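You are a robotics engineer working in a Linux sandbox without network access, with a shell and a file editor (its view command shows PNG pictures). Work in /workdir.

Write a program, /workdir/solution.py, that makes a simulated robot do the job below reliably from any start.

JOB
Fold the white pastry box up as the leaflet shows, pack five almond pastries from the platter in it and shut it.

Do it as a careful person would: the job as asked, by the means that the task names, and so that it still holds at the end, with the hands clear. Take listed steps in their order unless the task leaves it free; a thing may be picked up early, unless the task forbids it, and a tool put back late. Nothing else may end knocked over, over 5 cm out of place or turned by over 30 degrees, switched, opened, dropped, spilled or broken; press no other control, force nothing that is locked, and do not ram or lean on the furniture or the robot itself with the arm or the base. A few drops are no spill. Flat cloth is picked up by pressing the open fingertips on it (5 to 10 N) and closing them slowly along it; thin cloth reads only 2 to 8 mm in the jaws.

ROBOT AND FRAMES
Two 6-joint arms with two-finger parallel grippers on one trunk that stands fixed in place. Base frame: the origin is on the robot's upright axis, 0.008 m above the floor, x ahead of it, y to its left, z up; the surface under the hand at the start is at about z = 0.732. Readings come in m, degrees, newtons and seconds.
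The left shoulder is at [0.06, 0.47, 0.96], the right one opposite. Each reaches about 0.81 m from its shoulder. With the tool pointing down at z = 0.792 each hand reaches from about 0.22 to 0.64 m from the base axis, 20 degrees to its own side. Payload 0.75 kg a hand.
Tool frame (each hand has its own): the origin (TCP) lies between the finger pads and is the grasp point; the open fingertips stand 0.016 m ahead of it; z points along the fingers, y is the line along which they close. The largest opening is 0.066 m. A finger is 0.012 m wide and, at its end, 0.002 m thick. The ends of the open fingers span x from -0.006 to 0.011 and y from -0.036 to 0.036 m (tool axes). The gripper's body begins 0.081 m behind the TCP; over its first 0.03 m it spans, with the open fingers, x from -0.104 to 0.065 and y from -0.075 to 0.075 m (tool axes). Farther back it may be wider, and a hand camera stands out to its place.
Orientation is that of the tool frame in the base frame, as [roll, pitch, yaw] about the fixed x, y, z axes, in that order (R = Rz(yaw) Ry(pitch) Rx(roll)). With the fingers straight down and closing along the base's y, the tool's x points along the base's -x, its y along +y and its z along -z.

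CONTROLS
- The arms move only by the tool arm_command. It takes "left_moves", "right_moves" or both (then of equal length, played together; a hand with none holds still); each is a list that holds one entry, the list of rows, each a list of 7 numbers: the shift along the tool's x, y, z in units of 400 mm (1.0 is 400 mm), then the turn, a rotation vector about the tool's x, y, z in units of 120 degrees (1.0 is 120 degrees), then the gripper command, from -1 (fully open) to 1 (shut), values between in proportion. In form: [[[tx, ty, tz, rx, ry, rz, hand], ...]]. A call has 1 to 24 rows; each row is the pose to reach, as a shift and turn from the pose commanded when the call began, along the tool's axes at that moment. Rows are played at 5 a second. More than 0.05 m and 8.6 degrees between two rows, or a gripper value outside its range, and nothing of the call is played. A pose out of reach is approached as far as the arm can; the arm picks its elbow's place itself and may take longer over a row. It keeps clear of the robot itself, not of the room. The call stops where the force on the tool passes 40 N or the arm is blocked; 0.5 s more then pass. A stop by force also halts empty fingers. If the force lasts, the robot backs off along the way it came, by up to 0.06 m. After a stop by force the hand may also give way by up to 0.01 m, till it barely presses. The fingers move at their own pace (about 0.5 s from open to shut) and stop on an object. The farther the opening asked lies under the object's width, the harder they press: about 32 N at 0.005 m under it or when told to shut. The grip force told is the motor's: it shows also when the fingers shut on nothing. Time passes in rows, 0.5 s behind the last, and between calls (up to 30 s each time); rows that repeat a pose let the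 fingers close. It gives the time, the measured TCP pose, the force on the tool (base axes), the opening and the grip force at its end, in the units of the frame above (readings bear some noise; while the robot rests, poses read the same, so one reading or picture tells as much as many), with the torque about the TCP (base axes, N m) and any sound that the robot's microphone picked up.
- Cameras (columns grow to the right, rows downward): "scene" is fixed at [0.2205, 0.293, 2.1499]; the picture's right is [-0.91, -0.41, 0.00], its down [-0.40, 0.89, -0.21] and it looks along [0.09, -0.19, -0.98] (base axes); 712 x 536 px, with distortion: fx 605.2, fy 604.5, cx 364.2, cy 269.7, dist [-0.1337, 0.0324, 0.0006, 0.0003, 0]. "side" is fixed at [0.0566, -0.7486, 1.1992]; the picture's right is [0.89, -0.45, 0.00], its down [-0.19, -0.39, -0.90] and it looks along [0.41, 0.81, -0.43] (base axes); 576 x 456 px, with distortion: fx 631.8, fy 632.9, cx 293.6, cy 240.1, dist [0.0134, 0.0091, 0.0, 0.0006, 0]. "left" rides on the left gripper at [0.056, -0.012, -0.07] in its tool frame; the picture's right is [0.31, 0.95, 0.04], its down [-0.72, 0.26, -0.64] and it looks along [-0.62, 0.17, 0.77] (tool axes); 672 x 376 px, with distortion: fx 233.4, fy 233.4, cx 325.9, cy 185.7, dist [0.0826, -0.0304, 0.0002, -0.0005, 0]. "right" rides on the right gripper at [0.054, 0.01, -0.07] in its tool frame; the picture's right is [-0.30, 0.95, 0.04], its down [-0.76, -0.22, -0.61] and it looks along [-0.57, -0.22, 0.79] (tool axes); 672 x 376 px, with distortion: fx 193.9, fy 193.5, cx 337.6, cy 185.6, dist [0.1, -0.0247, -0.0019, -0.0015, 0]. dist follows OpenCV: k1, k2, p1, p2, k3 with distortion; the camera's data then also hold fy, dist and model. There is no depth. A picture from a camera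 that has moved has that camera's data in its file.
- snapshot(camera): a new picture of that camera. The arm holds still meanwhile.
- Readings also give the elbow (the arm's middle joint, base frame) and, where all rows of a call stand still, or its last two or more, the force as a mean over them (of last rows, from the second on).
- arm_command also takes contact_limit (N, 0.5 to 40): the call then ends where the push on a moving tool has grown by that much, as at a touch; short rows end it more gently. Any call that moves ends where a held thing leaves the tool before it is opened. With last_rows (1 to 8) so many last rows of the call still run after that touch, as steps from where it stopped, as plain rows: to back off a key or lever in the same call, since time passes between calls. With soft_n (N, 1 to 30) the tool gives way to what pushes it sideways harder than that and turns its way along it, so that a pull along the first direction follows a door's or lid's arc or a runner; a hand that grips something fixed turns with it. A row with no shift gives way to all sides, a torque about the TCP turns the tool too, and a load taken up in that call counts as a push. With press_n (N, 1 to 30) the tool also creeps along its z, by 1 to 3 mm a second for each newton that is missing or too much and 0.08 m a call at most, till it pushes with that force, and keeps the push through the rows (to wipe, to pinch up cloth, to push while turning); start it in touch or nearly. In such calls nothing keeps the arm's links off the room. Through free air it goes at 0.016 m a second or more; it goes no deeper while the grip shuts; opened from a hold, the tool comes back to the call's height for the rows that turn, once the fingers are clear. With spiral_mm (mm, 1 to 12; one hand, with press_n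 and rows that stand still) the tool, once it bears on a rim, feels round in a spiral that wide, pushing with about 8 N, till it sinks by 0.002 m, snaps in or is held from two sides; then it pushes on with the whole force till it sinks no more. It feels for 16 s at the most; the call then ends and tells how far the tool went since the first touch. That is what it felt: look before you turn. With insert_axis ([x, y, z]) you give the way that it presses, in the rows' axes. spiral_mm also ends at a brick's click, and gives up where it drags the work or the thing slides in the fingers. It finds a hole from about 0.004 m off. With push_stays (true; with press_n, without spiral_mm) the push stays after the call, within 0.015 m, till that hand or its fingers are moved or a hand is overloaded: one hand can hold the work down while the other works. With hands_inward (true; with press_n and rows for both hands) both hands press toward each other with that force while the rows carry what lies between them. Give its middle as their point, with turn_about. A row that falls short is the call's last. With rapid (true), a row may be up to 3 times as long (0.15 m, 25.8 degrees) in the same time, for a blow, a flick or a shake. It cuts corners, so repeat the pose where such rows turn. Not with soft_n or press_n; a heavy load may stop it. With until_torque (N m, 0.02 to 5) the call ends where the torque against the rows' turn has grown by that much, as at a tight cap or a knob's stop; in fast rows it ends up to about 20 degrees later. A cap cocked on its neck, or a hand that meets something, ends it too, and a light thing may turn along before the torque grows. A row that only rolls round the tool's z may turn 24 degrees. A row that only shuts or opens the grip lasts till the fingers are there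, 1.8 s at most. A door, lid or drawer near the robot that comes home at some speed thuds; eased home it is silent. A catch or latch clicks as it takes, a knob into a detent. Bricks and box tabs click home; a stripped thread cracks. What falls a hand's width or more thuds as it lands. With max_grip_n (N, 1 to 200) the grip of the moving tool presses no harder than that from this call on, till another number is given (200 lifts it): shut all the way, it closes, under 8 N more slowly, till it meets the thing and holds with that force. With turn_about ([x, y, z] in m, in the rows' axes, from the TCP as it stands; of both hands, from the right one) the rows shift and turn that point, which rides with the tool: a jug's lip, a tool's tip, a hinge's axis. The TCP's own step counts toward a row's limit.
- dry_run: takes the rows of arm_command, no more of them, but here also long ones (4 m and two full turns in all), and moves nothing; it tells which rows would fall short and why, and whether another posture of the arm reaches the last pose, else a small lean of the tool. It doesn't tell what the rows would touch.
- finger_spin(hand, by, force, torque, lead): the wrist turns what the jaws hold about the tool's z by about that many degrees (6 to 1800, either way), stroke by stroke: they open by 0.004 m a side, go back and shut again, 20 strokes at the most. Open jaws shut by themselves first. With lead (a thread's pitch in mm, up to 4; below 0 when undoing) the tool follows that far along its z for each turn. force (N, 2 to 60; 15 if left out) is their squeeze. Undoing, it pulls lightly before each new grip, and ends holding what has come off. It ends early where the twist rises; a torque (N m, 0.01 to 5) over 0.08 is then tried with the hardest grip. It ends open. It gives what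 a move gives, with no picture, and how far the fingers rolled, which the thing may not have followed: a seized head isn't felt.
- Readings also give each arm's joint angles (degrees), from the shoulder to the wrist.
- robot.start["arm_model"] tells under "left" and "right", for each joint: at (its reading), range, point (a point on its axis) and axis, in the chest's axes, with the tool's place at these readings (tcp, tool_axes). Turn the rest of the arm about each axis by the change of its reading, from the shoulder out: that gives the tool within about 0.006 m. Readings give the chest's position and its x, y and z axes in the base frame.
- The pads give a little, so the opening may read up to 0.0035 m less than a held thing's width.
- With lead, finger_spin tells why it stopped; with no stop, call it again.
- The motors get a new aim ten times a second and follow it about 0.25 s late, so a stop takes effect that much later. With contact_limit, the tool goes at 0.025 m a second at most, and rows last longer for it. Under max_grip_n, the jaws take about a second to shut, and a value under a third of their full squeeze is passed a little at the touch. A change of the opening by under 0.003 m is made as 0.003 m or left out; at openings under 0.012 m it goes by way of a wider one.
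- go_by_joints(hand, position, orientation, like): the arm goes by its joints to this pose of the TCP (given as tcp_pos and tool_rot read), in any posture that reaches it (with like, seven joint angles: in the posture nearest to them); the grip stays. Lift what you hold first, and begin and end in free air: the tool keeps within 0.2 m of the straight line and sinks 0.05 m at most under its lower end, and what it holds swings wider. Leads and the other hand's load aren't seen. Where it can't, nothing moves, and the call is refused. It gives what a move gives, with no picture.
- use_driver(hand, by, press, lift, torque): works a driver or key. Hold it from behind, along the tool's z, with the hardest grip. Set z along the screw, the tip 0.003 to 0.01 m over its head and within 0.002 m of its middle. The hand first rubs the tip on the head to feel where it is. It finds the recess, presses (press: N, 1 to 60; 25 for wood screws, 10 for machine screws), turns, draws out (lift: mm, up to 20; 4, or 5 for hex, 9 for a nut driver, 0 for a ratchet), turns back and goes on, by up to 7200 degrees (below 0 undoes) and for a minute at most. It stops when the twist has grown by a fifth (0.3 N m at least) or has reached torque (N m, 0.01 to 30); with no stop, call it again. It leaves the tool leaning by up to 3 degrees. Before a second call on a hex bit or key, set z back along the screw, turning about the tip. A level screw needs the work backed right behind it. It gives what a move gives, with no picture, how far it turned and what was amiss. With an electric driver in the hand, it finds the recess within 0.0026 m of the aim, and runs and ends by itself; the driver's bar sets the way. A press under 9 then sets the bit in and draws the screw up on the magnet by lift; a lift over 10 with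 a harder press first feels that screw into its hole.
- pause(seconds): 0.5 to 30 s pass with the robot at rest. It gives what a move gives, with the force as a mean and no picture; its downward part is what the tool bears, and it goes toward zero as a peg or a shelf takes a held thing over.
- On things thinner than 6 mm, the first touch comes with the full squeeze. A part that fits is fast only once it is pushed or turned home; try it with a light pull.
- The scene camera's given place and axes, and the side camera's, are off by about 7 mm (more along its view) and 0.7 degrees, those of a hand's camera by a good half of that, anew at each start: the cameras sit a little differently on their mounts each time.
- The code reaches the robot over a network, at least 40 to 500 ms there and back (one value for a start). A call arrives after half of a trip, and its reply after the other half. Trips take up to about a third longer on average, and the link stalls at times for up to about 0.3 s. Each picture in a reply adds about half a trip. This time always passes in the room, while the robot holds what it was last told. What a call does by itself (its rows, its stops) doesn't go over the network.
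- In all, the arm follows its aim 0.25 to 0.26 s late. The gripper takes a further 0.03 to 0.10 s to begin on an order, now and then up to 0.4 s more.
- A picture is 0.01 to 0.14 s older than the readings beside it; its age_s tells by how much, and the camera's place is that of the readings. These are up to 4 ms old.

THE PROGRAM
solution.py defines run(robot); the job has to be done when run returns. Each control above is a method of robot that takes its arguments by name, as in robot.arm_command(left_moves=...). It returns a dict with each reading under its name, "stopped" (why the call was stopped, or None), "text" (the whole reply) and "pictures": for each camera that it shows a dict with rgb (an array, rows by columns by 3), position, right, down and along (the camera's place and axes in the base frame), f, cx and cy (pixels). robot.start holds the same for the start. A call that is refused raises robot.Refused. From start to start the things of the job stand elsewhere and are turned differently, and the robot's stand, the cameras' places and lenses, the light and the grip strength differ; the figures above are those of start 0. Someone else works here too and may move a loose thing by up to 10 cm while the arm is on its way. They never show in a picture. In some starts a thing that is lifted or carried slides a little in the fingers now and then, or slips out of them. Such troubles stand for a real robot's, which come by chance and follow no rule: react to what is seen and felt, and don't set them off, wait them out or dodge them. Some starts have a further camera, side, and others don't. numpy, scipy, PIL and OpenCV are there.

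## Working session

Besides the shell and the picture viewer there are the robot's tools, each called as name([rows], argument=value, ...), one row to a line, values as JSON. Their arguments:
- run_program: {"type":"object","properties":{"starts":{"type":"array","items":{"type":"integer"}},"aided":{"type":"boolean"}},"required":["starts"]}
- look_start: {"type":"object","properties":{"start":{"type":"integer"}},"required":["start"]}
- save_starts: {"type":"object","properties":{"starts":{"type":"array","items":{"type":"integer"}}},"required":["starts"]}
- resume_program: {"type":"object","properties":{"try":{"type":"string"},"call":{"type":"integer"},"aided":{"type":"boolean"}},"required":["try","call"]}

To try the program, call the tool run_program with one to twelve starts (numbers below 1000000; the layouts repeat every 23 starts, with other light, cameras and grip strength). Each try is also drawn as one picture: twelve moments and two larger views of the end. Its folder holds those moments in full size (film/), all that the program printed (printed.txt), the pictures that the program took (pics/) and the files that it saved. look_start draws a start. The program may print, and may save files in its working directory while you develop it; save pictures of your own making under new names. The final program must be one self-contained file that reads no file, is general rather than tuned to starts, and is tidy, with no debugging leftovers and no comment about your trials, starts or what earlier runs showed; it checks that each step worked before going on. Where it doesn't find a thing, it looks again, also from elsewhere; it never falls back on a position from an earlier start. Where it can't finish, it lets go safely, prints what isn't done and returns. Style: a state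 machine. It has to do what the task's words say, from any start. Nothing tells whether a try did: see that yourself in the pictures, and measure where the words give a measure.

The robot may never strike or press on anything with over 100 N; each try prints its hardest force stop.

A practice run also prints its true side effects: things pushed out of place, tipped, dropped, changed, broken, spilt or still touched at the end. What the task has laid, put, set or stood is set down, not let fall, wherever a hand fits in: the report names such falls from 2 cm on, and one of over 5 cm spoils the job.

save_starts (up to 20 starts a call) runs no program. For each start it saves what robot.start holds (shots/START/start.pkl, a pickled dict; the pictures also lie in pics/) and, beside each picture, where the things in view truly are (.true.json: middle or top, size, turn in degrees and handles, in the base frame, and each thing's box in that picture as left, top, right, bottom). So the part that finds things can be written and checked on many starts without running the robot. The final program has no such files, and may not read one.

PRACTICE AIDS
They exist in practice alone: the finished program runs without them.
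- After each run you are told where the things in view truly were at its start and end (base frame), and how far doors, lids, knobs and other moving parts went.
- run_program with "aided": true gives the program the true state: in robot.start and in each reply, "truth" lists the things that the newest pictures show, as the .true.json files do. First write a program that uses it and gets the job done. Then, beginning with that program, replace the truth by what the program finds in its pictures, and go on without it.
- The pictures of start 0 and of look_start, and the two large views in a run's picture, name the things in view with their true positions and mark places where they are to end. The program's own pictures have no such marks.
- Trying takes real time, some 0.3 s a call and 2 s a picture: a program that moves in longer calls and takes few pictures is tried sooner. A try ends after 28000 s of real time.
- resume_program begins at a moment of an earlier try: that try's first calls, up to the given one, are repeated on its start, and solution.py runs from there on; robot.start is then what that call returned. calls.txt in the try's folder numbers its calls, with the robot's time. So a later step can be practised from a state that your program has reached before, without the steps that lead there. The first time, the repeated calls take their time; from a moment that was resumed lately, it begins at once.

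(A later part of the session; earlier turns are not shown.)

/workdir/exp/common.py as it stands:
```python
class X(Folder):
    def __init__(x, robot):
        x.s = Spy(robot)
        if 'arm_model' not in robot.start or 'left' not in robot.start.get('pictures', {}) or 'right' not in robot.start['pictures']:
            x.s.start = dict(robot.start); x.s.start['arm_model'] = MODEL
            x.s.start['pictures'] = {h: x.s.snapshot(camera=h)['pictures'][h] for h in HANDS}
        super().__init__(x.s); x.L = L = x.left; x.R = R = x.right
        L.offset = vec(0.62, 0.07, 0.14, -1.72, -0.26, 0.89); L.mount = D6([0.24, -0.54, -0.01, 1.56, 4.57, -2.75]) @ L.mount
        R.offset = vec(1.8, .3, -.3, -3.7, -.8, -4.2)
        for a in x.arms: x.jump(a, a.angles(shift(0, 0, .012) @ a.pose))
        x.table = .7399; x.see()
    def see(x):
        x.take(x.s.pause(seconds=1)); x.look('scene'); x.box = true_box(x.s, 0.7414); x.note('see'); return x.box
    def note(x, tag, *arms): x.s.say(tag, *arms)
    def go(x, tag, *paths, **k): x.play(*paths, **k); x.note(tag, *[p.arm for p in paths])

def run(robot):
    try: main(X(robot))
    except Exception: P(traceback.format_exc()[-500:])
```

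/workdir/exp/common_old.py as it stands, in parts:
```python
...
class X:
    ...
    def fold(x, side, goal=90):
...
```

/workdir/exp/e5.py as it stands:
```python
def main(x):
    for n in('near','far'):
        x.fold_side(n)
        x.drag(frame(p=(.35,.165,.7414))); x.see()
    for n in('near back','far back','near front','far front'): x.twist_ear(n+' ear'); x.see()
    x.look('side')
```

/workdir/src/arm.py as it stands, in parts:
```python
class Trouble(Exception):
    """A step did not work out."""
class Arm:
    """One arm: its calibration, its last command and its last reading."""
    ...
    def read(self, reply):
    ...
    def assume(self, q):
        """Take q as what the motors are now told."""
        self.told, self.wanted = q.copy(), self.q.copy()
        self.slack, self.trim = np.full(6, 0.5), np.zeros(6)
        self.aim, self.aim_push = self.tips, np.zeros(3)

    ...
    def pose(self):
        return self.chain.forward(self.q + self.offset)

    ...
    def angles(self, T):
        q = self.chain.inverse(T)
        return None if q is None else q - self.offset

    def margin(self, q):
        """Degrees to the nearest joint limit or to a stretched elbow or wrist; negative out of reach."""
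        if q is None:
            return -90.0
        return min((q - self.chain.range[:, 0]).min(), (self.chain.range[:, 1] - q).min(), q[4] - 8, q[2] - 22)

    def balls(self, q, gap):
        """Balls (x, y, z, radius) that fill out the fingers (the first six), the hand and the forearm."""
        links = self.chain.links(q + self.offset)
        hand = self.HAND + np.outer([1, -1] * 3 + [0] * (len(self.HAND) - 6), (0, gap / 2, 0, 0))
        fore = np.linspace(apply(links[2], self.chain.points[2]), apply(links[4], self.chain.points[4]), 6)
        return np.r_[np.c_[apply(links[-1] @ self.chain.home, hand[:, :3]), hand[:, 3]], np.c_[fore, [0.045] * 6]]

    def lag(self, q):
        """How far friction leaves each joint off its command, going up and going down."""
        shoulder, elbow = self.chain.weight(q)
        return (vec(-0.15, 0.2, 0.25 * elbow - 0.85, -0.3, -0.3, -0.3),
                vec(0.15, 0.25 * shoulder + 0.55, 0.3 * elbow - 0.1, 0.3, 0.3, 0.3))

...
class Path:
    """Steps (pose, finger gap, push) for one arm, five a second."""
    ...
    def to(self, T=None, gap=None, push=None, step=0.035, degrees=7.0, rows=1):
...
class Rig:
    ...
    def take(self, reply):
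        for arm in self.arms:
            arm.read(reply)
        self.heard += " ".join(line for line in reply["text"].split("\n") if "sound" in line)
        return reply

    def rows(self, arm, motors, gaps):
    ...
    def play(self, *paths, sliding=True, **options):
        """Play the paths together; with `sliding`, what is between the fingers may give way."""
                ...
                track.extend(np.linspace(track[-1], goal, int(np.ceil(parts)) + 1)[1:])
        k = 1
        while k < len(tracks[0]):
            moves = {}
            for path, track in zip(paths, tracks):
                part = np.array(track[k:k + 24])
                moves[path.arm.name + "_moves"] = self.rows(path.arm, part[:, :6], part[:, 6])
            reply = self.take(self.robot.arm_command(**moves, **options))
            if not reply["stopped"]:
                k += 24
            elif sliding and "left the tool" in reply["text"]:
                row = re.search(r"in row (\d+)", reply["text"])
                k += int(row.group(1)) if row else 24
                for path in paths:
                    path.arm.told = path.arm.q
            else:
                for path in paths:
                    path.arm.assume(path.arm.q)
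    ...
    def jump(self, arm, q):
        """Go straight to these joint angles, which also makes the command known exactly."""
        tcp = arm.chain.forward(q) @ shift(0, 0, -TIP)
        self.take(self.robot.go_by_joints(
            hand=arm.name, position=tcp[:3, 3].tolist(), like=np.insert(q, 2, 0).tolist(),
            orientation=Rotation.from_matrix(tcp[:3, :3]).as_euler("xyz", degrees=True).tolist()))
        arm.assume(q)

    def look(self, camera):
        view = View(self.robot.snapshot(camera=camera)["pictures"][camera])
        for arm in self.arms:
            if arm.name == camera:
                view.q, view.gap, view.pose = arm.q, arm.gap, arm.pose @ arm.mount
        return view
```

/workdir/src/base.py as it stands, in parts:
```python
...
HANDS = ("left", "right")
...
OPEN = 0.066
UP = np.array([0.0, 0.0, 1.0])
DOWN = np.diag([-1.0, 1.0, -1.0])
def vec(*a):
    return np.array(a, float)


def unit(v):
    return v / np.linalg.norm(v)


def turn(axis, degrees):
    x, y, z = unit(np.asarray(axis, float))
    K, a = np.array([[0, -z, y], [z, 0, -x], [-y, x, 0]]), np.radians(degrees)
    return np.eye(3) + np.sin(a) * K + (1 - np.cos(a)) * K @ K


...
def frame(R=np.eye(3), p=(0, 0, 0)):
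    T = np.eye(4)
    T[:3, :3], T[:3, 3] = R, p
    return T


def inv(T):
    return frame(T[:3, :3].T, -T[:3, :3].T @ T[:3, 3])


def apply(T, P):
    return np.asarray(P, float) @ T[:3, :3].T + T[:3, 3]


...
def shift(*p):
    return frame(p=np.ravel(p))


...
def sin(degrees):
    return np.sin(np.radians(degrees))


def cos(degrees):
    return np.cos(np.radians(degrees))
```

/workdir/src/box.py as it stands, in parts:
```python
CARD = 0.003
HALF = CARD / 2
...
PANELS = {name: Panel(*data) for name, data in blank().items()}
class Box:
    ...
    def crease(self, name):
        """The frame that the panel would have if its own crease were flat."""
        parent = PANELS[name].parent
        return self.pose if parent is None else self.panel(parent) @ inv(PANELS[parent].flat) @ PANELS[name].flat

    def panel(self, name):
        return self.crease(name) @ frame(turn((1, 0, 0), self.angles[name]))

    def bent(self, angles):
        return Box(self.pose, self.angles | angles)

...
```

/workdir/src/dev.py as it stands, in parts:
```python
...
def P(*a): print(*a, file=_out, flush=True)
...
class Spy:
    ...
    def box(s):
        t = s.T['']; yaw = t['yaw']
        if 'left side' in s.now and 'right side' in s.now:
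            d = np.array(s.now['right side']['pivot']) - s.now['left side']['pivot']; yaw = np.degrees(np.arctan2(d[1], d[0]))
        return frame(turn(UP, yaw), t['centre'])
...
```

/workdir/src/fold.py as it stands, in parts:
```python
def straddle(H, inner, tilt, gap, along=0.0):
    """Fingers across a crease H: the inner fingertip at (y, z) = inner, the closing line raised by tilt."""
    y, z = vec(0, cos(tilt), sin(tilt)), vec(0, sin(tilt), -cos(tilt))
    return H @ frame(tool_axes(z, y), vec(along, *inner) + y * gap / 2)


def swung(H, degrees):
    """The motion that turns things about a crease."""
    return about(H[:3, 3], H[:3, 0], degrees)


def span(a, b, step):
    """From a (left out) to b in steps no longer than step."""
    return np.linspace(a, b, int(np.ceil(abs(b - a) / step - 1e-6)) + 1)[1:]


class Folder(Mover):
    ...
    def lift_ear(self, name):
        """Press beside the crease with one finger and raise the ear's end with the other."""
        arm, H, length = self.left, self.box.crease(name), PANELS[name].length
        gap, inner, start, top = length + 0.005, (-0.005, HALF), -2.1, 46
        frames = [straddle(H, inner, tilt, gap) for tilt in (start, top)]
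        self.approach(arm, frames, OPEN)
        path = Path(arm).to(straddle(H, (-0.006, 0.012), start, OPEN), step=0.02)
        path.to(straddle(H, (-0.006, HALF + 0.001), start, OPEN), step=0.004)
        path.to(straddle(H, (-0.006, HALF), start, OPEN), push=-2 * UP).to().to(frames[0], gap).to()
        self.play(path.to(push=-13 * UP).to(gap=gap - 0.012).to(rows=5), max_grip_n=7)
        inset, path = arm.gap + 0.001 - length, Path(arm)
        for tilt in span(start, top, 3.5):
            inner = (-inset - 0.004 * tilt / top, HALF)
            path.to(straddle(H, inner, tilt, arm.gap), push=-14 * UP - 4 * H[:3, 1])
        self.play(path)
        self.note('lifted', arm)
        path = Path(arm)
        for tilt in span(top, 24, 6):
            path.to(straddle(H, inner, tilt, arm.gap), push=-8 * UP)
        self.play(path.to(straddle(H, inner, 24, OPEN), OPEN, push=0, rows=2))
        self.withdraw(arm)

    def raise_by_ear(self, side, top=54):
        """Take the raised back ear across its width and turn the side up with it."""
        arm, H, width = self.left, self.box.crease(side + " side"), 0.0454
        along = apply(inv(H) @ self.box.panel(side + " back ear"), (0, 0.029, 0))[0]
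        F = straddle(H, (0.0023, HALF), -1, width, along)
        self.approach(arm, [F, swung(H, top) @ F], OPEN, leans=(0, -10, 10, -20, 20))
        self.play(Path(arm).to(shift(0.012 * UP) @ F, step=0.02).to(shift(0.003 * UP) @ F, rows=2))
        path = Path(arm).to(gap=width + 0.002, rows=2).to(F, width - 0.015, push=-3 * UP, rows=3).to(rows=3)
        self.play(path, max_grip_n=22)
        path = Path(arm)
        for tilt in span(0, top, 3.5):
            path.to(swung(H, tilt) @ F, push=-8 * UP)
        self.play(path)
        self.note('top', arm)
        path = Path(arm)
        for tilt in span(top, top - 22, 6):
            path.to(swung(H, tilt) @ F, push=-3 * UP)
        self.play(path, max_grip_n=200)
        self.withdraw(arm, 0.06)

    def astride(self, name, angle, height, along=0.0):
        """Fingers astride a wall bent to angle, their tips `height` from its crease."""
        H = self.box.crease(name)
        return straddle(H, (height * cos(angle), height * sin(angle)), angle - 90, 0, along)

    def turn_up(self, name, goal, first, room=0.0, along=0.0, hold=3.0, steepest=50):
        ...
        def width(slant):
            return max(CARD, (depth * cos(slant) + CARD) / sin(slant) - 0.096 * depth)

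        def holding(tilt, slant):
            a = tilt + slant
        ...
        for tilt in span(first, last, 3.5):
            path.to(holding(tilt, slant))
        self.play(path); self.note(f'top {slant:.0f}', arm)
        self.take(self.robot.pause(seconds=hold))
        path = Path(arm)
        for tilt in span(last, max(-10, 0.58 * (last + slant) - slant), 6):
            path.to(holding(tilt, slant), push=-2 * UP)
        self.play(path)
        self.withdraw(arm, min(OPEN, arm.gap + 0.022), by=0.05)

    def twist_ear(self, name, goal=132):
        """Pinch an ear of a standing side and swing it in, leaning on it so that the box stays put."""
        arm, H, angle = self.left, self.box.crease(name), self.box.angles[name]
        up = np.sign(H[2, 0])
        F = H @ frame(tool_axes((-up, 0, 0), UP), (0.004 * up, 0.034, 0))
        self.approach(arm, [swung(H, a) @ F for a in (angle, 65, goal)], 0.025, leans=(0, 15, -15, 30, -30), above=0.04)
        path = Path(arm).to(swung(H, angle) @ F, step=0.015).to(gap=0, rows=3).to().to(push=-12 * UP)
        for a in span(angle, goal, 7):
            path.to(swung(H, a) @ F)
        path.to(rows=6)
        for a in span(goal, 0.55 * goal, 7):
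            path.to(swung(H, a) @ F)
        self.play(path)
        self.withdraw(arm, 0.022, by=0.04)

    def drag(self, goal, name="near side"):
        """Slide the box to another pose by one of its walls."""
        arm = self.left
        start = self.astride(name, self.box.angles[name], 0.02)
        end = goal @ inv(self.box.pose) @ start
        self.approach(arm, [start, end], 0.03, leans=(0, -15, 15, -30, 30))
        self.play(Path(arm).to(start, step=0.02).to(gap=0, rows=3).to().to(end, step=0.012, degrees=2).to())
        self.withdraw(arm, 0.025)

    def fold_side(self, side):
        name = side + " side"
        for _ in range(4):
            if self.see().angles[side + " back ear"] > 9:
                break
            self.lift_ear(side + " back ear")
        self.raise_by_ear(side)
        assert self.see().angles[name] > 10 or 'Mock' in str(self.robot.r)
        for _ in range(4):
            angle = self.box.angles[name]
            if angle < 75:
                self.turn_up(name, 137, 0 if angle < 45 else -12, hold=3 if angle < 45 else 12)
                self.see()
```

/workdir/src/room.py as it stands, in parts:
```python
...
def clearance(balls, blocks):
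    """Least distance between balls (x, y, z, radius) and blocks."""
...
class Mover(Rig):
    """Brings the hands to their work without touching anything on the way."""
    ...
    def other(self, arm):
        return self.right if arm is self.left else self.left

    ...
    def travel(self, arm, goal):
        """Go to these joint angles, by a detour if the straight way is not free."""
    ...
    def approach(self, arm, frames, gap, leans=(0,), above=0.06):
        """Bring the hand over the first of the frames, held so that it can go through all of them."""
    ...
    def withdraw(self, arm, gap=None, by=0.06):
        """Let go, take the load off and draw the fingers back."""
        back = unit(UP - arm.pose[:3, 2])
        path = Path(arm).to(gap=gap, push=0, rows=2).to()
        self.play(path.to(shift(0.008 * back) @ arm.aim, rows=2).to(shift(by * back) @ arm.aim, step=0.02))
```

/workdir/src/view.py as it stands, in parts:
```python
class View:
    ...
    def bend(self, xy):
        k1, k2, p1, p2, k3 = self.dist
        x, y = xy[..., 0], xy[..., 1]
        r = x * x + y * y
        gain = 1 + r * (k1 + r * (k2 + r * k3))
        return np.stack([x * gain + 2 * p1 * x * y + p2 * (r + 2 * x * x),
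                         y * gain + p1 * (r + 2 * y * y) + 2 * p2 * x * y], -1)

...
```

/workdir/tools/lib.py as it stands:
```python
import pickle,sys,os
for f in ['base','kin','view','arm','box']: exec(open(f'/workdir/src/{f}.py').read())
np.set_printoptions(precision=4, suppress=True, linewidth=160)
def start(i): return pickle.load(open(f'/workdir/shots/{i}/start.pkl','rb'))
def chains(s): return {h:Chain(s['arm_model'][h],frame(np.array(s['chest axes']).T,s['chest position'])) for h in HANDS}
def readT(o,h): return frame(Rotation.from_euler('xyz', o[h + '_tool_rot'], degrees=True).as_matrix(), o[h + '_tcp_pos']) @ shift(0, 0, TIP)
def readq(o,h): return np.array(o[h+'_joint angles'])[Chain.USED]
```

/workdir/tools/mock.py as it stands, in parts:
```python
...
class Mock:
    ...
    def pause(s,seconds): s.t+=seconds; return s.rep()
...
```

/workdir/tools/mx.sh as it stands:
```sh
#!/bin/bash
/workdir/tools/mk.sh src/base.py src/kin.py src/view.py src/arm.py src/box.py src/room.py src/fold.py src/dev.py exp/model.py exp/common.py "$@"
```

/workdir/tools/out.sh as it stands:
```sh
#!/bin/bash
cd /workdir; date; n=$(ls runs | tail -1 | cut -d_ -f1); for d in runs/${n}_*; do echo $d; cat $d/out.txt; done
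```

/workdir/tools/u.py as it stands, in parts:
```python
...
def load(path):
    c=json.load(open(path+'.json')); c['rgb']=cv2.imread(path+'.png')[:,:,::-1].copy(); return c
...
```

```bash
cd /workdir && python3 - <<'E'
s=open('/workdir/src/fold.py').read()
s=s.replace('''        self.withdraw(arm)

''','''        self.withdraw(arm)
        self.box.angles[name] = 20

''')
s=s.replace('''        self.withdraw(arm, 0.06)
''','''        self.withdraw(arm, 0.06)
        self.box.angles[side + " side"] = 25
''')
s=s.replace('''arm.gap + 0.022), by=0.05)
''','''arm.gap + 0.022), by=0.05)
        self.box.angles[name] = 0.57 * (last + slant)
''')
s=s.replace('''0.022, by=0.04)
''','''0.022, by=0.04)
        self.box.angles[name] = 0.53 * goal
''')
s=s.replace('''        self.withdraw(arm, 0.025)
''','''        self.withdraw(arm, 0.025)
        self.box.pose = goal
''')
s=s.replace('''        self.play(path)
        self.note('top', arm)
''','''        self.play(path.to(rows=8))
        self.note('top', arm)
''')
s=s.replace(" or 'Mock' in str(self.robot.r)","")
open('/workdir/src/fold.py','w').write(s)
s=open('/workdir/exp/common.py').read()
s=s.replace("    def see(x):\n","    def see(x):\n        if x.box and 'Mock' in str(x.s.r): return x.box\n")
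s=s.replace("x.table = .7399; x.see()\n","x.table = .7399; x.see()\n        if 'Mock' in str(x.s.r):\n            import os; x.box.angles.update({n: a for n in PANELS for k, a in json.loads(os.environ.get('A', '{}')).items() if n.endswith(k)})\n            if 'B' in os.environ: x.box.pose[:2, 3] = eval(os.environ['B'])\n")
open('/workdir/exp/common.py','w').write(s)
E
tools/mx.sh exp/e5.py; python3 tools/mock.py 2>&1 | tail -1; tail -6 /tmp/mock/out.txt
```

```text
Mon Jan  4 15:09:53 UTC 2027
mock ok 23 calls 59 s
    self.approach(arm, [start, end], 0.03, leans=(0, -15, 15, -30, 30))
    ~~~~~~~~~~~~~^^^^^^^^^^^^^^^^^^^^^^^^^^^^^^^^^^^^^^^^^^^^^^^^^^^^^^
  File "/workdir/solution.py", line 557, in approach
    raise Trouble(f"the {arm.name} hand has no room for it ({ease:.1f})")
<run_path>.Trouble: the left hand has no room for it (-0.4)
```

```bash
cd /workdir && sed -i 's/x.drag(frame(p=(.35,.165,.7414)))/x.drag(frame(p=(.375 if n=="near" else .36,.165,.7414)),n+" side")/' exp/e5.py; tools/mx.sh exp/e5.py; python3 tools/mock.py 2>&1 | tail -1; tail -4 /tmp/mock/out.txt
```

```text
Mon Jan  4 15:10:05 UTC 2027
mock ok 66 calls 178 s
  File "/workdir/solution.py", line 557, in approach
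    raise Trouble(f"the {arm.name} hand has no room for it ({ease:.1f})")
<run_path>.Trouble: the left hand has no room for it (-9.0)
```

run_program(starts=[2], aided=true)

```text
start 2: the program ran to its end; ended at 268 s after 103 calls; force stops 0; side effects: none; picture: runs/028_start2/film.png
truly, at the start (base frame, m): white pastry box middle [0.411, 0.2, 0.741], turned 0.0 degrees; almond pastry middle [0.442, -0.242, 0.756], turned -24.0 degrees; white pastry box inside top [0.411, 0.201, 0.743], turned 0.0 degrees; almond pastry middle [0.414, -0.311, 0.756], turned 137.0 degrees; almond pastry middle [0.486, -0.195, 0.756], turned -28.0 degrees; almond pastry middle [0.548, -0.107, 0.756], turned -23.0 degrees; almond pastry middle [0.532, -0.158, 0.756], turned 157.0 degrees; white pastry box left front ear middle [0.274, 0.083, 0.741], turned to -0.0 degrees (shut 90.0, open 0.0); white pastry box front wall middle [0.41, 0.083, 0.741], turned to -0.0 degrees (shut 90.0, open 0.0); white pastry box wall top middle [0.41, 0.055, 0.741], turned to -0.0 degrees (shut 90.0, open 0.0); white pastry box left side middle [0.275, 0.201, 0.741], turned to 0.0 degrees (shut 90.0, open 0.0); white pastry box inner wall middle [0.41, 0.028, 0.741], turned to -0.0 degrees (shut 90.0, open 0.0); platter middle [0.49, -0.202, 0.745], turned 145.0 degrees; white pastry box left back ear middle [0.276, 0.316, 0.741], turned to 0.0 degrees (shut 90.0, open 0.0); white pastry box back wall middle [0.412, 0.316, 0.741], turned to -0.0 degrees (shut 90.0, open 0.0); white pastry box right front ear middle [0.546, 0.081, 0.741], turned to -0.0 degrees (shut 90.0, open 0.0)
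truly, at the end (base frame, m): white pastry box middle [0.357, 0.163, 0.741], turned -1.0 degrees; almond pastry middle [0.442, -0.242, 0.756], turned -24.0 degrees; white pastry box inside top [0.357, 0.164, 0.743], turned -1.0 degrees; almond pastry middle [0.414, -0.311, 0.756], turned 137.0 degrees; almond pastry middle [0.486, -0.195, 0.756], turned -28.0 degrees; almond pastry middle [0.548, -0.107, 0.756], turned -23.0 degrees; almond pastry middle [0.532, -0.158, 0.756], turned 157.0 degrees; white pastry box right back ear middle [0.447, 0.26, 0.769], turned to 68.4 degrees (shut 90.0, open 0.0); white pastry box right side middle [0.472, 0.161, 0.766], turned to 81.5 degrees (shut 90.0, open 0.0); white pastry box back wall middle [0.358, 0.279, 0.741], turned to -0.0 degrees (shut 90.0, open 0.0); white pastry box right lid wing middle [0.485, 0.392, 0.741], turned to 0.1 degrees (shut 90.0, open 0.0); white pastry box lid middle [0.359, 0.39, 0.741], turned to 0.0 degrees (shut 90.0, open 0.0); white pastry box left back ear middle [0.266, 0.262, 0.771], turned to 67.7 degrees (shut 90.0, open 0.0); white pastry box right front ear middle [0.471, 0.044, 0.766], turned to -1.2 degrees (shut 90.0, open 0.0); white pastry box left side middle [0.24, 0.164, 0.765], turned to 77.4 degrees (shut 90.0, open 0.0); white pastry box front wall middle [0.355, 0.046, 0.742], turned to 0.4 degrees (shut 90.0, open 0.0)
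truly, parts that move: white pastry box left front ear turns from 90 (shut) to 0 (open) degrees: -0 at the start, -1.6 to -0 on the way, -1.2 at the end; white pastry box front wall turns from 90 (shut) to 0 (open) degrees: -0 at the start, -0 to 1.2 on the way, 0.4 at the end; white pastry box wall top turns from 90 (shut) to 0 (open) degrees: -0 at the start, -0 to 0.7 on the way, 0.2 at the end; white pastry box left side turns from 90 (shut) to 0 (open) degrees: 0 at the start, -0.1 to 135.2 on the way, 77.4 at the end; white pastry box inner wall turns from 90 (shut) to 0 (open) degrees: -0 at the start, -0 to 0.3 on the way, 0.3 at the end; white pastry box left back ear turns from 90 (shut) to 0 (open) degrees: 0 at the start, 0 to 116.4 on the way, 67.7 at the end; white pastry box back wall turns from 90 (shut) to 0 (open) degrees: -0 at the start, -6.9 to 0.7 on the way, -0 at the end; white pastry box right front ear turns from 90 (shut) to 0 (open) degrees: -0 at the start, -4.5 to 1.1 on the way, -1.2 at the end
```

```bash
cd /workdir && tools/out.sh | grep -v 'see  $'
```

```text
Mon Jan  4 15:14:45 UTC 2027
runs/028_start2
  4 see B411,200,741 0/0 
 10 lifted l-139,106,20 e-1,-3,-3 F-4,9,7 g48/0 B413,192,741 0/0 lbe=11
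 14 see B414,191,741 0/0 lbe=8
 18 lifted l-139,106,22 e0,0,-1 F-5,11,12 g53/6 B415,184,741 0/0 lbe=56
 22 see B416,183,741 0/0 lbe=26
 27 top l-127,117,20 e-1,1,0 F-8,2,8 g42/22 B416,181,742 0/0 lbe=19 ls=53
 31 see B420,180,741 0/0 lbe=25 ls=26
 34 shut l-131,2,22 e1,1,0 F2,-1,2 g12/18  ls=57
 35 top 58 l-92,0,23 e-1,2,-3 F-10,6,5 g2/23 B404,180,745 -1/1 bw=-3 lbe=4 lfe=-2 ls=134
 40 see B404,180,741 0/0 bw=-0 lbe=11 ls=77
 46 see B384,172,741 0/0 
 52 lifted l134,107,22 e0,3,-3 F-13,16,14 g53/7 B386,169,741 0/0 rbe=49
 56 see B387,166,741 -1/0 rbe=22
 61 top l129,117,17 e-3,3,-3 F4,-2,9 g42/22 B382,165,742 0/0 rbe=10 rs=52
 65 see B379,166,741 -1/0 rbe=19 rs=25
 68 shut l131,-1,22 e-1,-1,-1 F10,-5,5 g12/22 B379,166,741 0/0 rs=56
 69 top 58 l103,-2,28 e-3,-2,0 F0,-2,11 g10/15 B381,166,744 0/1 bw=-7 rs=113
 74 see B396,170,741 -2/0 bw=-0 rbe=11 rs=73
 77 shut l112,-1,5 e3,1,1 F18,-10,3 g2/22 B399,171,741 -2/0 rs=79
 78 top 90 l107,-2,4 e-1,1,1 F2,-1,11 g2/22 B396,171,741 -1/0 rbe=-2 rfe=-3 rs=136
 83 see B397,172,741 -2/0 rbe=4 rfe=-1 rs=81
 89 see B360,163,741 0/0 
 96 see B356,162,741 -1/0 lbe=68
103 see B357,163,741 -1/0 rbe=68
                     ~~~~~~~~~~~^^^^^^^^^^
  File "solution.py", line 682, in twist_ear
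    self.approach(arm, [swung(H, a) @ F for a in (angle, 65, goal)], 0.025, leans=(0, 15, -15, 30, -30), above=0.04)
    ~~~~~~~~~~~~~^^^^^^^^^^^^^^^^^^^^^^^^^^^^^^^^^^^^^^^^^^^^^^^^^^^^^^^^^^^^^^^^^^^^^^^^^^^^^^^^^^^^^^^^^^^^^^^^^^^
  File "solution.py", line 557, in approach
    raise Trouble(f"the {arm.name} hand has no room for it ({ease:.1f})")
<run_path>.Trouble: the left hand has no room for it (-0.2)
```

```bash
cd /workdir
python3 - <<'E'
s=open('/workdir/src/fold.py').read()
s=s.rstrip()+'''

    def raise_front(self):
        """The left hand lifts the box by its near side, the right gets under the front flap and stands it up."""
        left, right, box = self.left, self.right, self.box
        hold = self.astride("near side", box.angles["near side"], 0.015, 0.0)
        lifted = swung(box.panel("flap") @ shift(0, PANELS["flap"].length, 0), -5) @ hold
        H = box.crease("front")

        def pushing(out, height):
            return straddle(H, (out, height), 0, 0, 0.07) @ frame(turn(UP, 90))

        arc = [pushing(0.103 * cos(a) - 0.010, 0.103 * sin(a) - 0.038) for a in (28, 36, 44, 52, 60)]
        arc += [pushing(0.064 * cos(a) + 0.004, 0.064 * sin(a) - 0.003) for a in (66, 74, 82, 90, 95)]
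        before, under = pushing(0.12, 0.006), pushing(0.096, 0.004)
        self.approach(left, [hold, lifted], 0.03, leans=(0, -15, 15, -30, 30))
        self.play(Path(left).to(hold, step=0.02).to(gap=0, rows=3).to().to(lifted, step=0.008))
        self.approach(right, [before, under, *arc], 0, leans=(-25, 25, -35, 35, -45, 45), above=0.04)
        self.play(Path(right).to(before, step=0.015).to(under, step=0.008)); self.note('under', left, right)
        self.play(Path(left).to(hold, rows=8).to(push=-8 * UP), Path(right).to(arc[0], rows=8)); self.note('down', left, right)
        path = Path(right)
        for F in arc[1:]:
            path.to(F, step=0.006)
        self.play(path); self.note('up', left, right)
        self.take(self.robot.pause(seconds=8))
        path = Path(right)
        for a in span(90, 48, 5):
            path.to(pushing(0.064 * cos(a) + 0.004 + 0.02 * max(0, 1 - (a - 48) / 21), 0.064 * sin(a) - 0.003))
        self.play(path)
        self.play(Path(right).to(pushing(0.12, 0.08), step=0.02))
        self.withdraw(left, 0.025)
        box.angles["front"] = 50

    def front_point(self, front, roll, inset, outside=0.0):
        """In the front crease's (y, z): a point `inset` from the inner wall's end, with the creases so bent."""
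        box = self.box.bent({"front": front, "rim": roll / 2, "inner": roll / 2})
        return apply(inv(box.crease("front")) @ box.panel("inner"), (0, 0.0476 - inset, -outside))[1:]

    def crease_front(self):
        """Pinch the inner wall and lean it over, so that the creases at the front wall's top keep a bend."""
        arm, H, angles = self.left, self.box.crease("front"), self.box.angles
        front, roll = angles["front"], angles["rim"] + angles["inner"]

        def holding(front, roll):
            return straddle(H, self.front_point(front, roll, 0.038), front + roll - 90, 0)

        way = [holding(*angles) for angles in np.linspace((front, roll), (62, 90), 24)]
        self.approach(arm, way[::3] + way[-1:], 0.028, leans=(0, -10, 10), above=-0.055 * way[0][:3, 2])
        path = Path(arm).to(way[0], step=0.015).to(gap=0, rows=3).to().to(push=-4 * UP)
        for F in way[1:]:
            path.to(F)
        self.play(path); self.note('creased', arm)
        self.take(self.robot.pause(seconds=10))
        path = Path(arm)
        for angles in np.linspace((62, 90), (52, 48), 10):
            path.to(holding(*angles), push=0)
        self.play(path)
        self.withdraw(arm, 0.025, by=0.055)
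        self.box.angles.update(front=50, rim=24, inner=24)

    def lock_front(self):
        """Roll the inner wall over the ears with one finger and squeeze it home against the other."""
        arm, H, angles = self.left, self.box.crease("front"), self.box.angles
        first = angles["rim"] + angles["inner"]

        def rolling(roll):
            front = np.interp(roll, (first, 105), (angles["front"], 90))
            tip = self.front_point(front, roll, 0.009, HALF + np.interp(roll, (70, 110), (0.0017, 0)))
            gap = np.interp(roll, (100, 150), (0.064, HALF - tip[0]))
            return straddle(H, tip, np.interp(roll, (80, 135), (25, 0)), gap), gap

        start, gap = rolling(first)
        self.approach(arm, [rolling(roll)[0] for roll in (first, 100, 140, 180)], gap, leans=(0, -10, 10, -20, 20),
                      above=0.03 * UP + 0.02 * H[:3, 1])
        path = Path(arm).to(shift(0.008 * H[:3, 1]) @ start, step=0.012).to(start, rows=2)
        for stop in (80, 105, 130, 150, 180):
            for roll in span(first if stop == 80 else roll, stop, 3.5):
                F, gap = rolling(roll)
                path.to(F, max(0, gap - np.interp(roll, (140, 160), (0, 0.01))), push=-4 * UP)
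            self.play(path); self.note(f'roll {stop}', arm); path = Path(arm)
        self.play(path.to(swung(H, 5) @ F, 0, push=-8 * UP, rows=3).to(rows=3)); self.note('home', arm)
        self.play(Path(arm).to(F, rows=2))
        self.withdraw(arm, 0.03)
        self.box.angles.update(front=90, rim=90, inner=90)


'''
open('/workdir/src/fold.py','w').write(s)
E
cat > exp/e5.py <<'E'
def main(x):
    x.drag(frame(p=(.39,.25,.7414)),'far side'); x.see()
    for n in('near front','far front'): x.twist_ear(n+' ear'); x.see()
    x.drag(frame(p=(.375,.175,.7414)),'far side'); x.see()
    x.raise_front(); x.travel(x.R,x.R.angles(frame(DOWN,(.35,-.3,.92)))); x.see(); x.look('side')
    x.crease_front(); x.see(); x.look('side')
    x.lock_front(); x.see(); x.look('side')
E
tools/mx.sh exp/e5.py; A='{"side":79,"back ear":68}' B=.357,.163 python3 tools/mock.py 2>&1 | tail -1; tail -12 /tmp/mock/out.txt
```

```text
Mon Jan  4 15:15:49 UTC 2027
mock ok 34 calls 92 s
 28 under l-148,-26,56 e2,-3,10 F0,0,10 g0/10 r-105,-208,9 e1,4,5 F0,0,10 g0/10  
 29 down l-152,-23,14 e-1,2,-1 F0,0,10 g0/10 r-105,-193,16 e1,4,5 F0,0,10 g0/10  
 30 up l-152,-23,14 e-1,2,-1 F0,0,10 g0/10 r-105,-111,68 e1,4,7 F0,0,10 g0/10  
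front(); x.see(); x.look('side')
    ~~~~~~~~~~~~~~^^
  File "/workdir/solution.py", line 762, in crease_front
    self.approach(arm, way[::3] + way[-1:], 0.028, leans=(0, -10, 10), above=-0.055 * way[0][:3, 2])
    ~~~~~~~~~~~~~^^^^^^^^^^^^^^^^^^^^^^^^^^^^^^^^^^^^^^^^^^^^^^^^^^^^^^^^^^^^^^^^^^^^^^^^^^^^^^^^^^^
  File "/workdir/solution.py", line 557, in approach
    raise Trouble(f"the {arm.name} hand has no room for it ({ease:.1f})")
<run_path>.Trouble: the left hand has no room for it (-9.0)
```

```bash
cd /workdir && python3 - <<'E'
s=open('/workdir/src/fold.py').read()
a=s.index('        def holding(front, roll):'); b=s.index("        self.play(path); self.note('creased'")
s=s[:a]+'''        def holding(front, roll):
            tilt, depth = max(-10, front + roll - 90), 0.036
            gap = opening(front + roll - tilt, depth)
            outer = self.front_point(front, roll, 0, HALF) + depth * vec(sin(tilt), -cos(tilt))
            return straddle(H, outer, tilt, -gap, 0.025), gap

        way = [holding(*angles) for angles in np.linspace((front, roll), (62, 90), 24)]
        start, gap = way[0]
        self.approach(arm, [F for F, _ in way[::3] + way[-1:]], min(OPEN, gap + 0.024), leans=(0, -10, 10, -20, 20))
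        path = Path(arm).to(start, step=0.015).to(gap=gap, rows=3)
        for F, gap in way[1:]:
            path.to(F, max(0, gap - 0.008), push=-4 * UP)
'''+s[b:]
s=s.replace("path.to(holding(*angles), push=0)","path.to(holding(*angles)[0], push=0)")
s=s.replace('''def span(a''','''def opening(slant, depth):
    """Finger gap round a panel that meets the closing line at `slant`, its edge `depth` up the outer finger."""
    return max(CARD, (depth * cos(slant) + CARD) / sin(slant) - 0.096 * depth)


def span(a''')
s=s.replace('''            return max(CARD, (depth * cos(slant) + CARD) / sin(slant) - 0.096 * depth)

        def holding(tilt''','''            return opening(slant, depth)

        def holding(tilt''')
open('/workdir/src/fold.py','w').write(s)
E
tools/mx.sh exp/e5.py; A='{"side":79,"back ear":68}' B=.357,.163 python3 tools/mock.py 2>&1 | tail -1; tail -3 /tmp/mock/out.txt
```

```text
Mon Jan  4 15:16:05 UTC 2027
mock ok 51 calls 141 s
 50 roll 150 l-36,-103,17 e0,1,-2 F0,0,10 g24/10  
 51 roll 180 l-35,-115,12 e1,-1,1 F0,0,10 g0/10  
 52 home l-35,-112,17 e1,0,6 F0,0,10 g0/10  
```

resume_program(try="028_start2", call=103, aided=true)

```text
start 2: the program ran to its end; ended at 443 s after 72 calls; force stops 0; side effects: none; picture: runs/029_start2/film.png
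truly, at the start (base frame, m): white pastry box middle [0.411, 0.2, 0.741], turned 0.0 degrees; almond pastry middle [0.442, -0.242, 0.756], turned -24.0 degrees; white pastry box inside top [0.411, 0.201, 0.743], turned 0.0 degrees; almond pastry middle [0.414, -0.311, 0.756], turned 137.0 degrees; almond pastry middle [0.486, -0.195, 0.756], turned -28.0 degrees; almond pastry middle [0.548, -0.107, 0.756], turned -23.0 degrees; almond pastry middle [0.532, -0.158, 0.756], turned 157.0 degrees; white pastry box left front ear middle [0.274, 0.083, 0.741], turned to -0.0 degrees (shut 90.0, open 0.0); white pastry box front wall middle [0.41, 0.083, 0.741], turned to -0.0 degrees (shut 90.0, open 0.0); white pastry box wall top middle [0.41, 0.055, 0.741], turned to -0.0 degrees (shut 90.0, open 0.0); white pastry box left side middle [0.275, 0.201, 0.741], turned to 0.0 degrees (shut 90.0, open 0.0); white pastry box inner wall middle [0.41, 0.028, 0.741], turned to -0.0 degrees (shut 90.0, open 0.0); platter middle [0.49, -0.202, 0.745], turned 145.0 degrees; white pastry box left back ear middle [0.276, 0.316, 0.741], turned to 0.0 degrees (shut 90.0, open 0.0); white pastry box back wall middle [0.412, 0.316, 0.741], turned to -0.0 degrees (shut 90.0, open 0.0); white pastry box right front ear middle [0.546, 0.081, 0.741], turned to -0.0 degrees (shut 90.0, open 0.0)
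truly, at the end (base frame, m): white pastry box middle [0.378, 0.143, 0.741], turned 3.0 degrees; almond pastry middle [0.443, -0.242, 0.756], turned -25.0 degrees; white pastry box inside top [0.378, 0.145, 0.743], turned 3.0 degrees; almond pastry middle [0.414, -0.311, 0.756], turned 136.0 degrees; almond pastry middle [0.488, -0.197, 0.756], turned -28.0 degrees; almond pastry middle [0.55, -0.109, 0.756], turned -24.0 degrees; almond pastry middle [0.534, -0.16, 0.756], turned 156.0 degrees; white pastry box front wall middle [0.384, 0.027, 0.741], turned to -0.0 degrees (shut 90.0, open 0.0); white pastry box wall top middle [0.385, -0.001, 0.741], turned to 0.1 degrees (shut 90.0, open 0.0); white pastry box left front ear middle [0.293, 0.039, 0.771], turned to 66.9 degrees (shut 90.0, open 0.0); white pastry box inner wall middle [0.387, -0.028, 0.741], turned to 0.1 degrees (shut 90.0, open 0.0); white pastry box right front ear middle [0.472, 0.048, 0.77], turned to 67.2 degrees (shut 90.0, open 0.0); white pastry box left side middle [0.262, 0.137, 0.765], turned to 77.2 degrees (shut 90.0, open 0.0); white pastry box right side middle [0.494, 0.149, 0.766], turned to 80.8 degrees (shut 90.0, open 0.0); white pastry box left back ear middle [0.281, 0.237, 0.771], turned to 67.3 degrees (shut 90.0, open 0.0); white pastry box right back ear middle [0.464, 0.246, 0.77], turned to 68.1 degrees (shut 90.0, open 0.0)
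truly, parts that move: white pastry box left front ear turns from 90 (shut) to 0 (open) degrees: -0 at the start, -1.6 to 110.7 on the way, 66.9 at the end; white pastry box front wall turns from 90 (shut) to 0 (open) degrees: -0 at the start, -0.1 to 1.2 on the way, -0 at the end; white pastry box wall top turns from 90 (shut) to 0 (open) degrees: -0 at the start, -0 to 0.7 on the way, 0.1 at the end; white pastry box left side turns from 90 (shut) to 0 (open) degrees: 0 at the start, -0.1 to 135.2 on the way, 77.2 at the end; white pastry box inner wall turns from 90 (shut) to 0 (open) degrees: -0 at the start, -0 to 0.3 on the way, 0.1 at the end; white pastry box left back ear turns from 90 (shut) to 0 (open) degrees: 0 at the start, 0 to 116.4 on the way, 67.3 at the end; white pastry box back wall turns from 90 (shut) to 0 (open) degrees: -0 at the start, -6.9 to 0.7 on the way, -0 at the end; white pastry box right front ear turns from 90 (shut) to 0 (open) degrees: -0 at the start, -4.5 to 105 on the way, 67.2 at the end
```

```bash
cd /workdir && tools/out.sh | grep -v 'see  $'
```

```text
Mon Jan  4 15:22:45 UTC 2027
runs/029_start2
  6 see B357,163,741 -1/0 lbe=68 ls=77 rbe=68 rs=82
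 12 see B390,250,741 0/0 
 19 see B387,254,741 1/0 lfe=69
 26 see B386,257,741 1/0 rfe=68
 32 see B375,173,741 0/0 
   ! 35 left hand out of reach, approached as far as the arm can: row 3 (row 3: the arm would meet the robot's body; short by 0.009 m and 0.0 degrees)
 38 under l-115,-1,24 e-1,-3,-22 F1,-2,5 g30/0 r-69,-190,4 e0,-1,-1 F-6,-10,2 g0/18 B375,174,741 0/0 
   ! 39 left hand out of reach, approached as far as the arm can: row 1 (row 1: the arm would meet the robot's body; short by 0.01 m and 2.0 degrees)
 39 down l-118,-2,23 e-1,0,8 F0,0,4 g2/23 r-71,-189,4 e1,-14,-7 F-6,-9,3 g0/18 B377,175,741 0/0 
 40 up l-118,-1,23 e-1,0,8 F0,0,3 g2/23 r-72,-106,54 e0,-14,-7 F-5,-9,2 g0/18  
 47 see  lfe=67
 52 creased l-32,-51,50 e-2,3,-6 F2,-2,4 g0/19 B380,127,741 3/0 
 62 roll 80 l-1,-119,77 e-3,4,-12 F8,-12,-4 g64/0 B378,144,741 3/0 
 63 roll 105 l0,-92,47 e-2,4,-5 F-8,10,2 g64/0  
 64 roll 130 l0,-94,25 e-1,3,-5 F-7,12,3 g48/0  
 65 roll 150 l0,-93,14 e-2,3,-5 F1,-1,4 g23/0  
 66 roll 180 l0,-102,6 e-1,4,-5 F-8,11,4 g0/17  
 67 home l-1,-103,2 e-3,3,-8 F9,-14,-1 g0/18 B378,145,741 3/0 
 71 see B378,143,741 3/0 
```

```bash
cd /workdir && cat > exp/s1.py <<'E'
def main(x):
    L=x.L; R=x.R; log=[]; rng=np.random.default_rng(0)
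    def probe(A,B):
        qs=[L.angles(T) for T in (A,B)]
        if min(L.margin(q) for q in qs)<5: return
        x.jump(L,qs[0]); t=L.told; rows=x.rows(L,[qs[1]],[.066]); L.told=t
        o=x.s.r.dry_run(left_moves=rows); m=re.search(r'short by ([\d.]+) m',o['text'])
        if len(log)<1: P(o['text'][:300], list(o))
        if m:
            T=shift(unit(A[:3,3]-B[:3,3])*float(m.group(1)))@B; log.append((L.angles(T),R.q,o['text']))
    x.jump(R,R.angles(frame(DOWN,(.3,-.4,.95))))
    for i in range(36):
        Rm=turn((0,1,0),rng.uniform(-40,10))@turn(UP,rng.choice([0,90,180,-90,45]))@DOWN; y=rng.choice([.05,.15,.25,.42,.7])
        if i%2: xx=rng.uniform(.15,.25); probe(frame(Rm,(xx,y,.9)),frame(Rm,(xx,y,.7)))
        else: z=rng.uniform(.752,.77); probe(frame(Rm,(.42,y,z)),frame(Rm,(.15,y,z)))
    x.jump(L,L.angles(frame(DOWN,(.35,.4,.95))))
    for i in range(14):
        x.jump(R,R.angles(frame(turn((1,0,0),25)@turn(UP,rng.uniform(-120,120))@DOWN,(.33,0,.85))))
        Rm=turn((1,0,0),-15)@turn(UP,rng.uniform(-120,120))@DOWN; xx=rng.uniform(.28,.38)
        probe(frame(Rm,(xx,.3,.85)),frame(Rm,(xx,0,.85)))
    pickle.dump(log,open('log.pkl','wb'))
E
tools/mx.sh exp/s1.py
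```

```text
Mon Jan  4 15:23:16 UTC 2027
```

run_program(starts=[2], aided=true)

```text
start 2: the program ran to its end; ended at 74 s after 44 calls; force stops 0; side effects: pillow box is still touched; picture: runs/030_start2/film.png
truly, at the start (base frame, m): white pastry box middle [0.411, 0.2, 0.741], turned 0.0 degrees; almond pastry middle [0.442, -0.242, 0.756], turned -24.0 degrees; white pastry box inside top [0.411, 0.201, 0.743], turned 0.0 degrees; almond pastry middle [0.414, -0.311, 0.756], turned 137.0 degrees; almond pastry middle [0.486, -0.195, 0.756], turned -28.0 degrees; almond pastry middle [0.548, -0.107, 0.756], turned -23.0 degrees; almond pastry middle [0.532, -0.158, 0.756], turned 157.0 degrees; white pastry box left front ear middle [0.274, 0.083, 0.741], turned to -0.0 degrees (shut 90.0, open 0.0); white pastry box front wall middle [0.41, 0.083, 0.741], turned to -0.0 degrees (shut 90.0, open 0.0); white pastry box wall top middle [0.41, 0.055, 0.741], turned to -0.0 degrees (shut 90.0, open 0.0); white pastry box left side middle [0.275, 0.201, 0.741], turned to 0.0 degrees (shut 90.0, open 0.0); white pastry box inner wall middle [0.41, 0.028, 0.741], turned to -0.0 degrees (shut 90.0, open 0.0); platter middle [0.49, -0.202, 0.745], turned 145.0 degrees; white pastry box left back ear middle [0.276, 0.316, 0.741], turned to 0.0 degrees (shut 90.0, open 0.0); white pastry box back wall middle [0.412, 0.316, 0.741], turned to -0.0 degrees (shut 90.0, open 0.0); white pastry box right front ear middle [0.546, 0.081, 0.741], turned to -0.0 degrees (shut 90.0, open 0.0)
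truly, at the end (base frame, m): white pastry box middle [0.433, 0.718, 0.741], turned 4.0 degrees; almond pastry middle [0.442, -0.242, 0.756], turned -24.0 degrees; white pastry box inside top [0.433, 0.719, 0.743], turned 4.0 degrees; almond pastry middle [0.414, -0.311, 0.756], turned 137.0 degrees; almond pastry middle [0.486, -0.195, 0.756], turned -28.0 degrees; almond pastry middle [0.548, -0.107, 0.756], turned -23.0 degrees; almond pastry middle [0.532, -0.158, 0.756], turned 157.0 degrees; white pastry box front wall middle [0.442, 0.602, 0.741], turned to 0.0 degrees (shut 90.0, open 0.0); white pastry box left side middle [0.298, 0.707, 0.741], turned to 0.0 degrees (shut 90.0, open 0.0); white pastry box wall top middle [0.444, 0.574, 0.741], turned to 0.1 degrees (shut 90.0, open 0.0); white pastry box back wall middle [0.425, 0.834, 0.741], turned to 0.1 degrees (shut 90.0, open 0.0); white pastry box left front ear middle [0.307, 0.59, 0.741], turned to 0.1 degrees (shut 90.0, open 0.0); white pastry box inner wall middle [0.447, 0.547, 0.742], turned to 0.1 degrees (shut 90.0, open 0.0); white pastry box right side middle [0.569, 0.728, 0.741], turned to 0.1 degrees (shut 90.0, open 0.0); white pastry box left back ear middle [0.289, 0.823, 0.741], turned to 0.0 degrees (shut 90.0, open 0.0); white pastry box right front ear middle [0.578, 0.611, 0.742], turned to 0.2 degrees (shut 90.0, open 0.0)
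truly, parts that move: white pastry box left front ear turns from 90 (shut) to 0 (open) degrees: -0 at the start, -0 to 0.1 on the way, 0.1 at the end; white pastry box front wall turns from 90 (shut) to 0 (open) degrees: -0 at the start, -0 to 0.1 on the way, 0 at the end; white pastry box wall top turns from 90 (shut) to 0 (open) degrees: -0 at the start, -0 to 0.2 on the way, 0.1 at the end; white pastry box left side turns from 90 (shut) to 0 (open) degrees: 0 at the start, 0 to 0 on the way, 0 at the end; white pastry box inner wall turns from 90 (shut) to 0 (open) degrees: -0 at the start, -0 to 0.1 on the way, 0.1 at the end; white pastry box left back ear turns from 90 (shut) to 0 (open) degrees: 0 at the start, 0 to 0.1 on the way, 0 at the end; white pastry box back wall turns from 90 (shut) to 0 (open) degrees: -0 at the start, -0.1 to 0.1 on the way, 0.1 at the end; white pastry box right front ear turns from 90 (shut) to 0 (open) degrees: -0 at the start, -0 to 0.2 on the way, 0.2 at the end
```

```bash
cd /workdir && tools/out.sh; sed -i "s/'arm','box'\]/'arm','box','room']/" tools/lib.py; cat > /tmp/a.py <<'E'
exec(open('/workdir/tools/lib.py').read())
s=start(2); L,R=[Arm(h,s) for h in HANDS]
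for q,qr,t in pickle.load(open('runs/030_start2/log.pkl','rb')):
    out=[]
    for k in(0,1):
        L.offset=k*vec(0.62, 0.07, 0.14, -1.72, -0.26, 0.89); R.offset=k*vec(1.8, .3, -.3, -3.7, -.8, -4.2)
        b=L.balls(q,.066); c=R.balls(qr,.066); d=[clearance(b[i:i+1],[Mover.DECK]) for i in range(len(b))]; i=np.argmin(d)
        e=np.linalg.norm(b[:,None,:3]-c[:,:3],axis=2)-b[:,3:]-c[:,3]
        out+=[f'{min(d)*1000:.0f}' if min(d)<e.min() else f'H{e.min()*1000:.0f}']
    print(*out,(i,(b[i,:3]*1000).round()) if min(d)<e.min() else np.unravel_index(e.argmin(),e.shape),re.search(r'row 1: ([^;]*)',t).group(1)[-14:])
E
python3 /tmp/a.py | sed 's/np.int64//g; s/array//'
```

```text
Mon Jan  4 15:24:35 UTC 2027
runs/030_start2
  4 see B411,200,741 0/0 
left hand would fall short: row 1 (row 1: the arm would meet the robot's body; short by 0.064 m and 0.0 degrees; no clear posture reaches the last pose from here) ['stopped', 'text', 'left hand would fall short', 'truth', 'pictures']
r("xyz", degrees=True).tolist()))
        ^^^^^^^^^^^^^^^^^^^^^^^^^^^^^^^^^^^^^^^^^^^^^^^^^^^^^^^^^^^^^^^^^^^^^^^^^^^^^^^^^^^^^
  File "solution.py", line 828, in f
    s.n += 1; o = getattr(s.r, name)(**kw); s.upd(o)
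                  ~~~~~~~~~~~~~~~~~~^^^^^^
           ~~~~~~~~~~~~^^
Refused: it found no way there; nothing moved
Traceback (most recent call last):
  File "/tmp/a.py", line 3, in <module>
    for q,qr,t in pickle.load(open('runs/030_start2/log.pkl','rb')):
                              ~~~~^^^^^^^^^^^^^^^^^^^^^^^^^^^^^^^^
FileNotFoundError: [Errno 2] No such file or directory: 'runs/030_start2/log.pkl'
```

```bash
cd /workdir && python3 - <<'E'
s=open('exp/s1.py').read()
s=s.replace("x.jump(L,qs[0]); t=L.told; rows=x.rows(L,[qs[1]],[.066]); L.told=t","t=L.told; rows=x.rows(L,[*np.linspace(t,L.angles(shift(0,0,.1)@A),5)[1:],*qs],[.066]*6); L.told=t")
s=s.replace("for T in (A,B)]","for T in (A,B)]\n        if L.angles(shift(0,0,.1)@A) is None: return")
s=s.replace("r'short by ([\\d.]+) m'","r'short: row 6 .*?short by ([\\d.]+) m'").replace("        if len(log)<1: P(o['text'][:300], list(o))\n","")
s=s.replace("(.33,0,.85)","(.33,0,.9)").replace("(xx,.3,.85)","(xx,.3,.9)").replace("(xx,0,.85)","(xx,0,.9)").replace("range(14)","range(10)")
open('exp/s1.py','w').write(s)
s=open('src/arm.py').read()
s=s.replace('''exactly."""
        tcp''','''exactly."""
        q = q - np.where(q > arm.q, *arm.lag(q))
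        tcp''')
s=s.replace('''            if not reply["stopped"]:
''','''            if "out of reach" in reply["text"]:
                for path in paths:
                    path.arm.assume(path.arm.q)
                raise Trouble("an arm fell short of its aim")
            if not reply["stopped"]:
''')
open('src/arm.py','w').write(s)
E
tools/mx.sh exp/s1.py
```

```text
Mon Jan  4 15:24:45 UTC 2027
```

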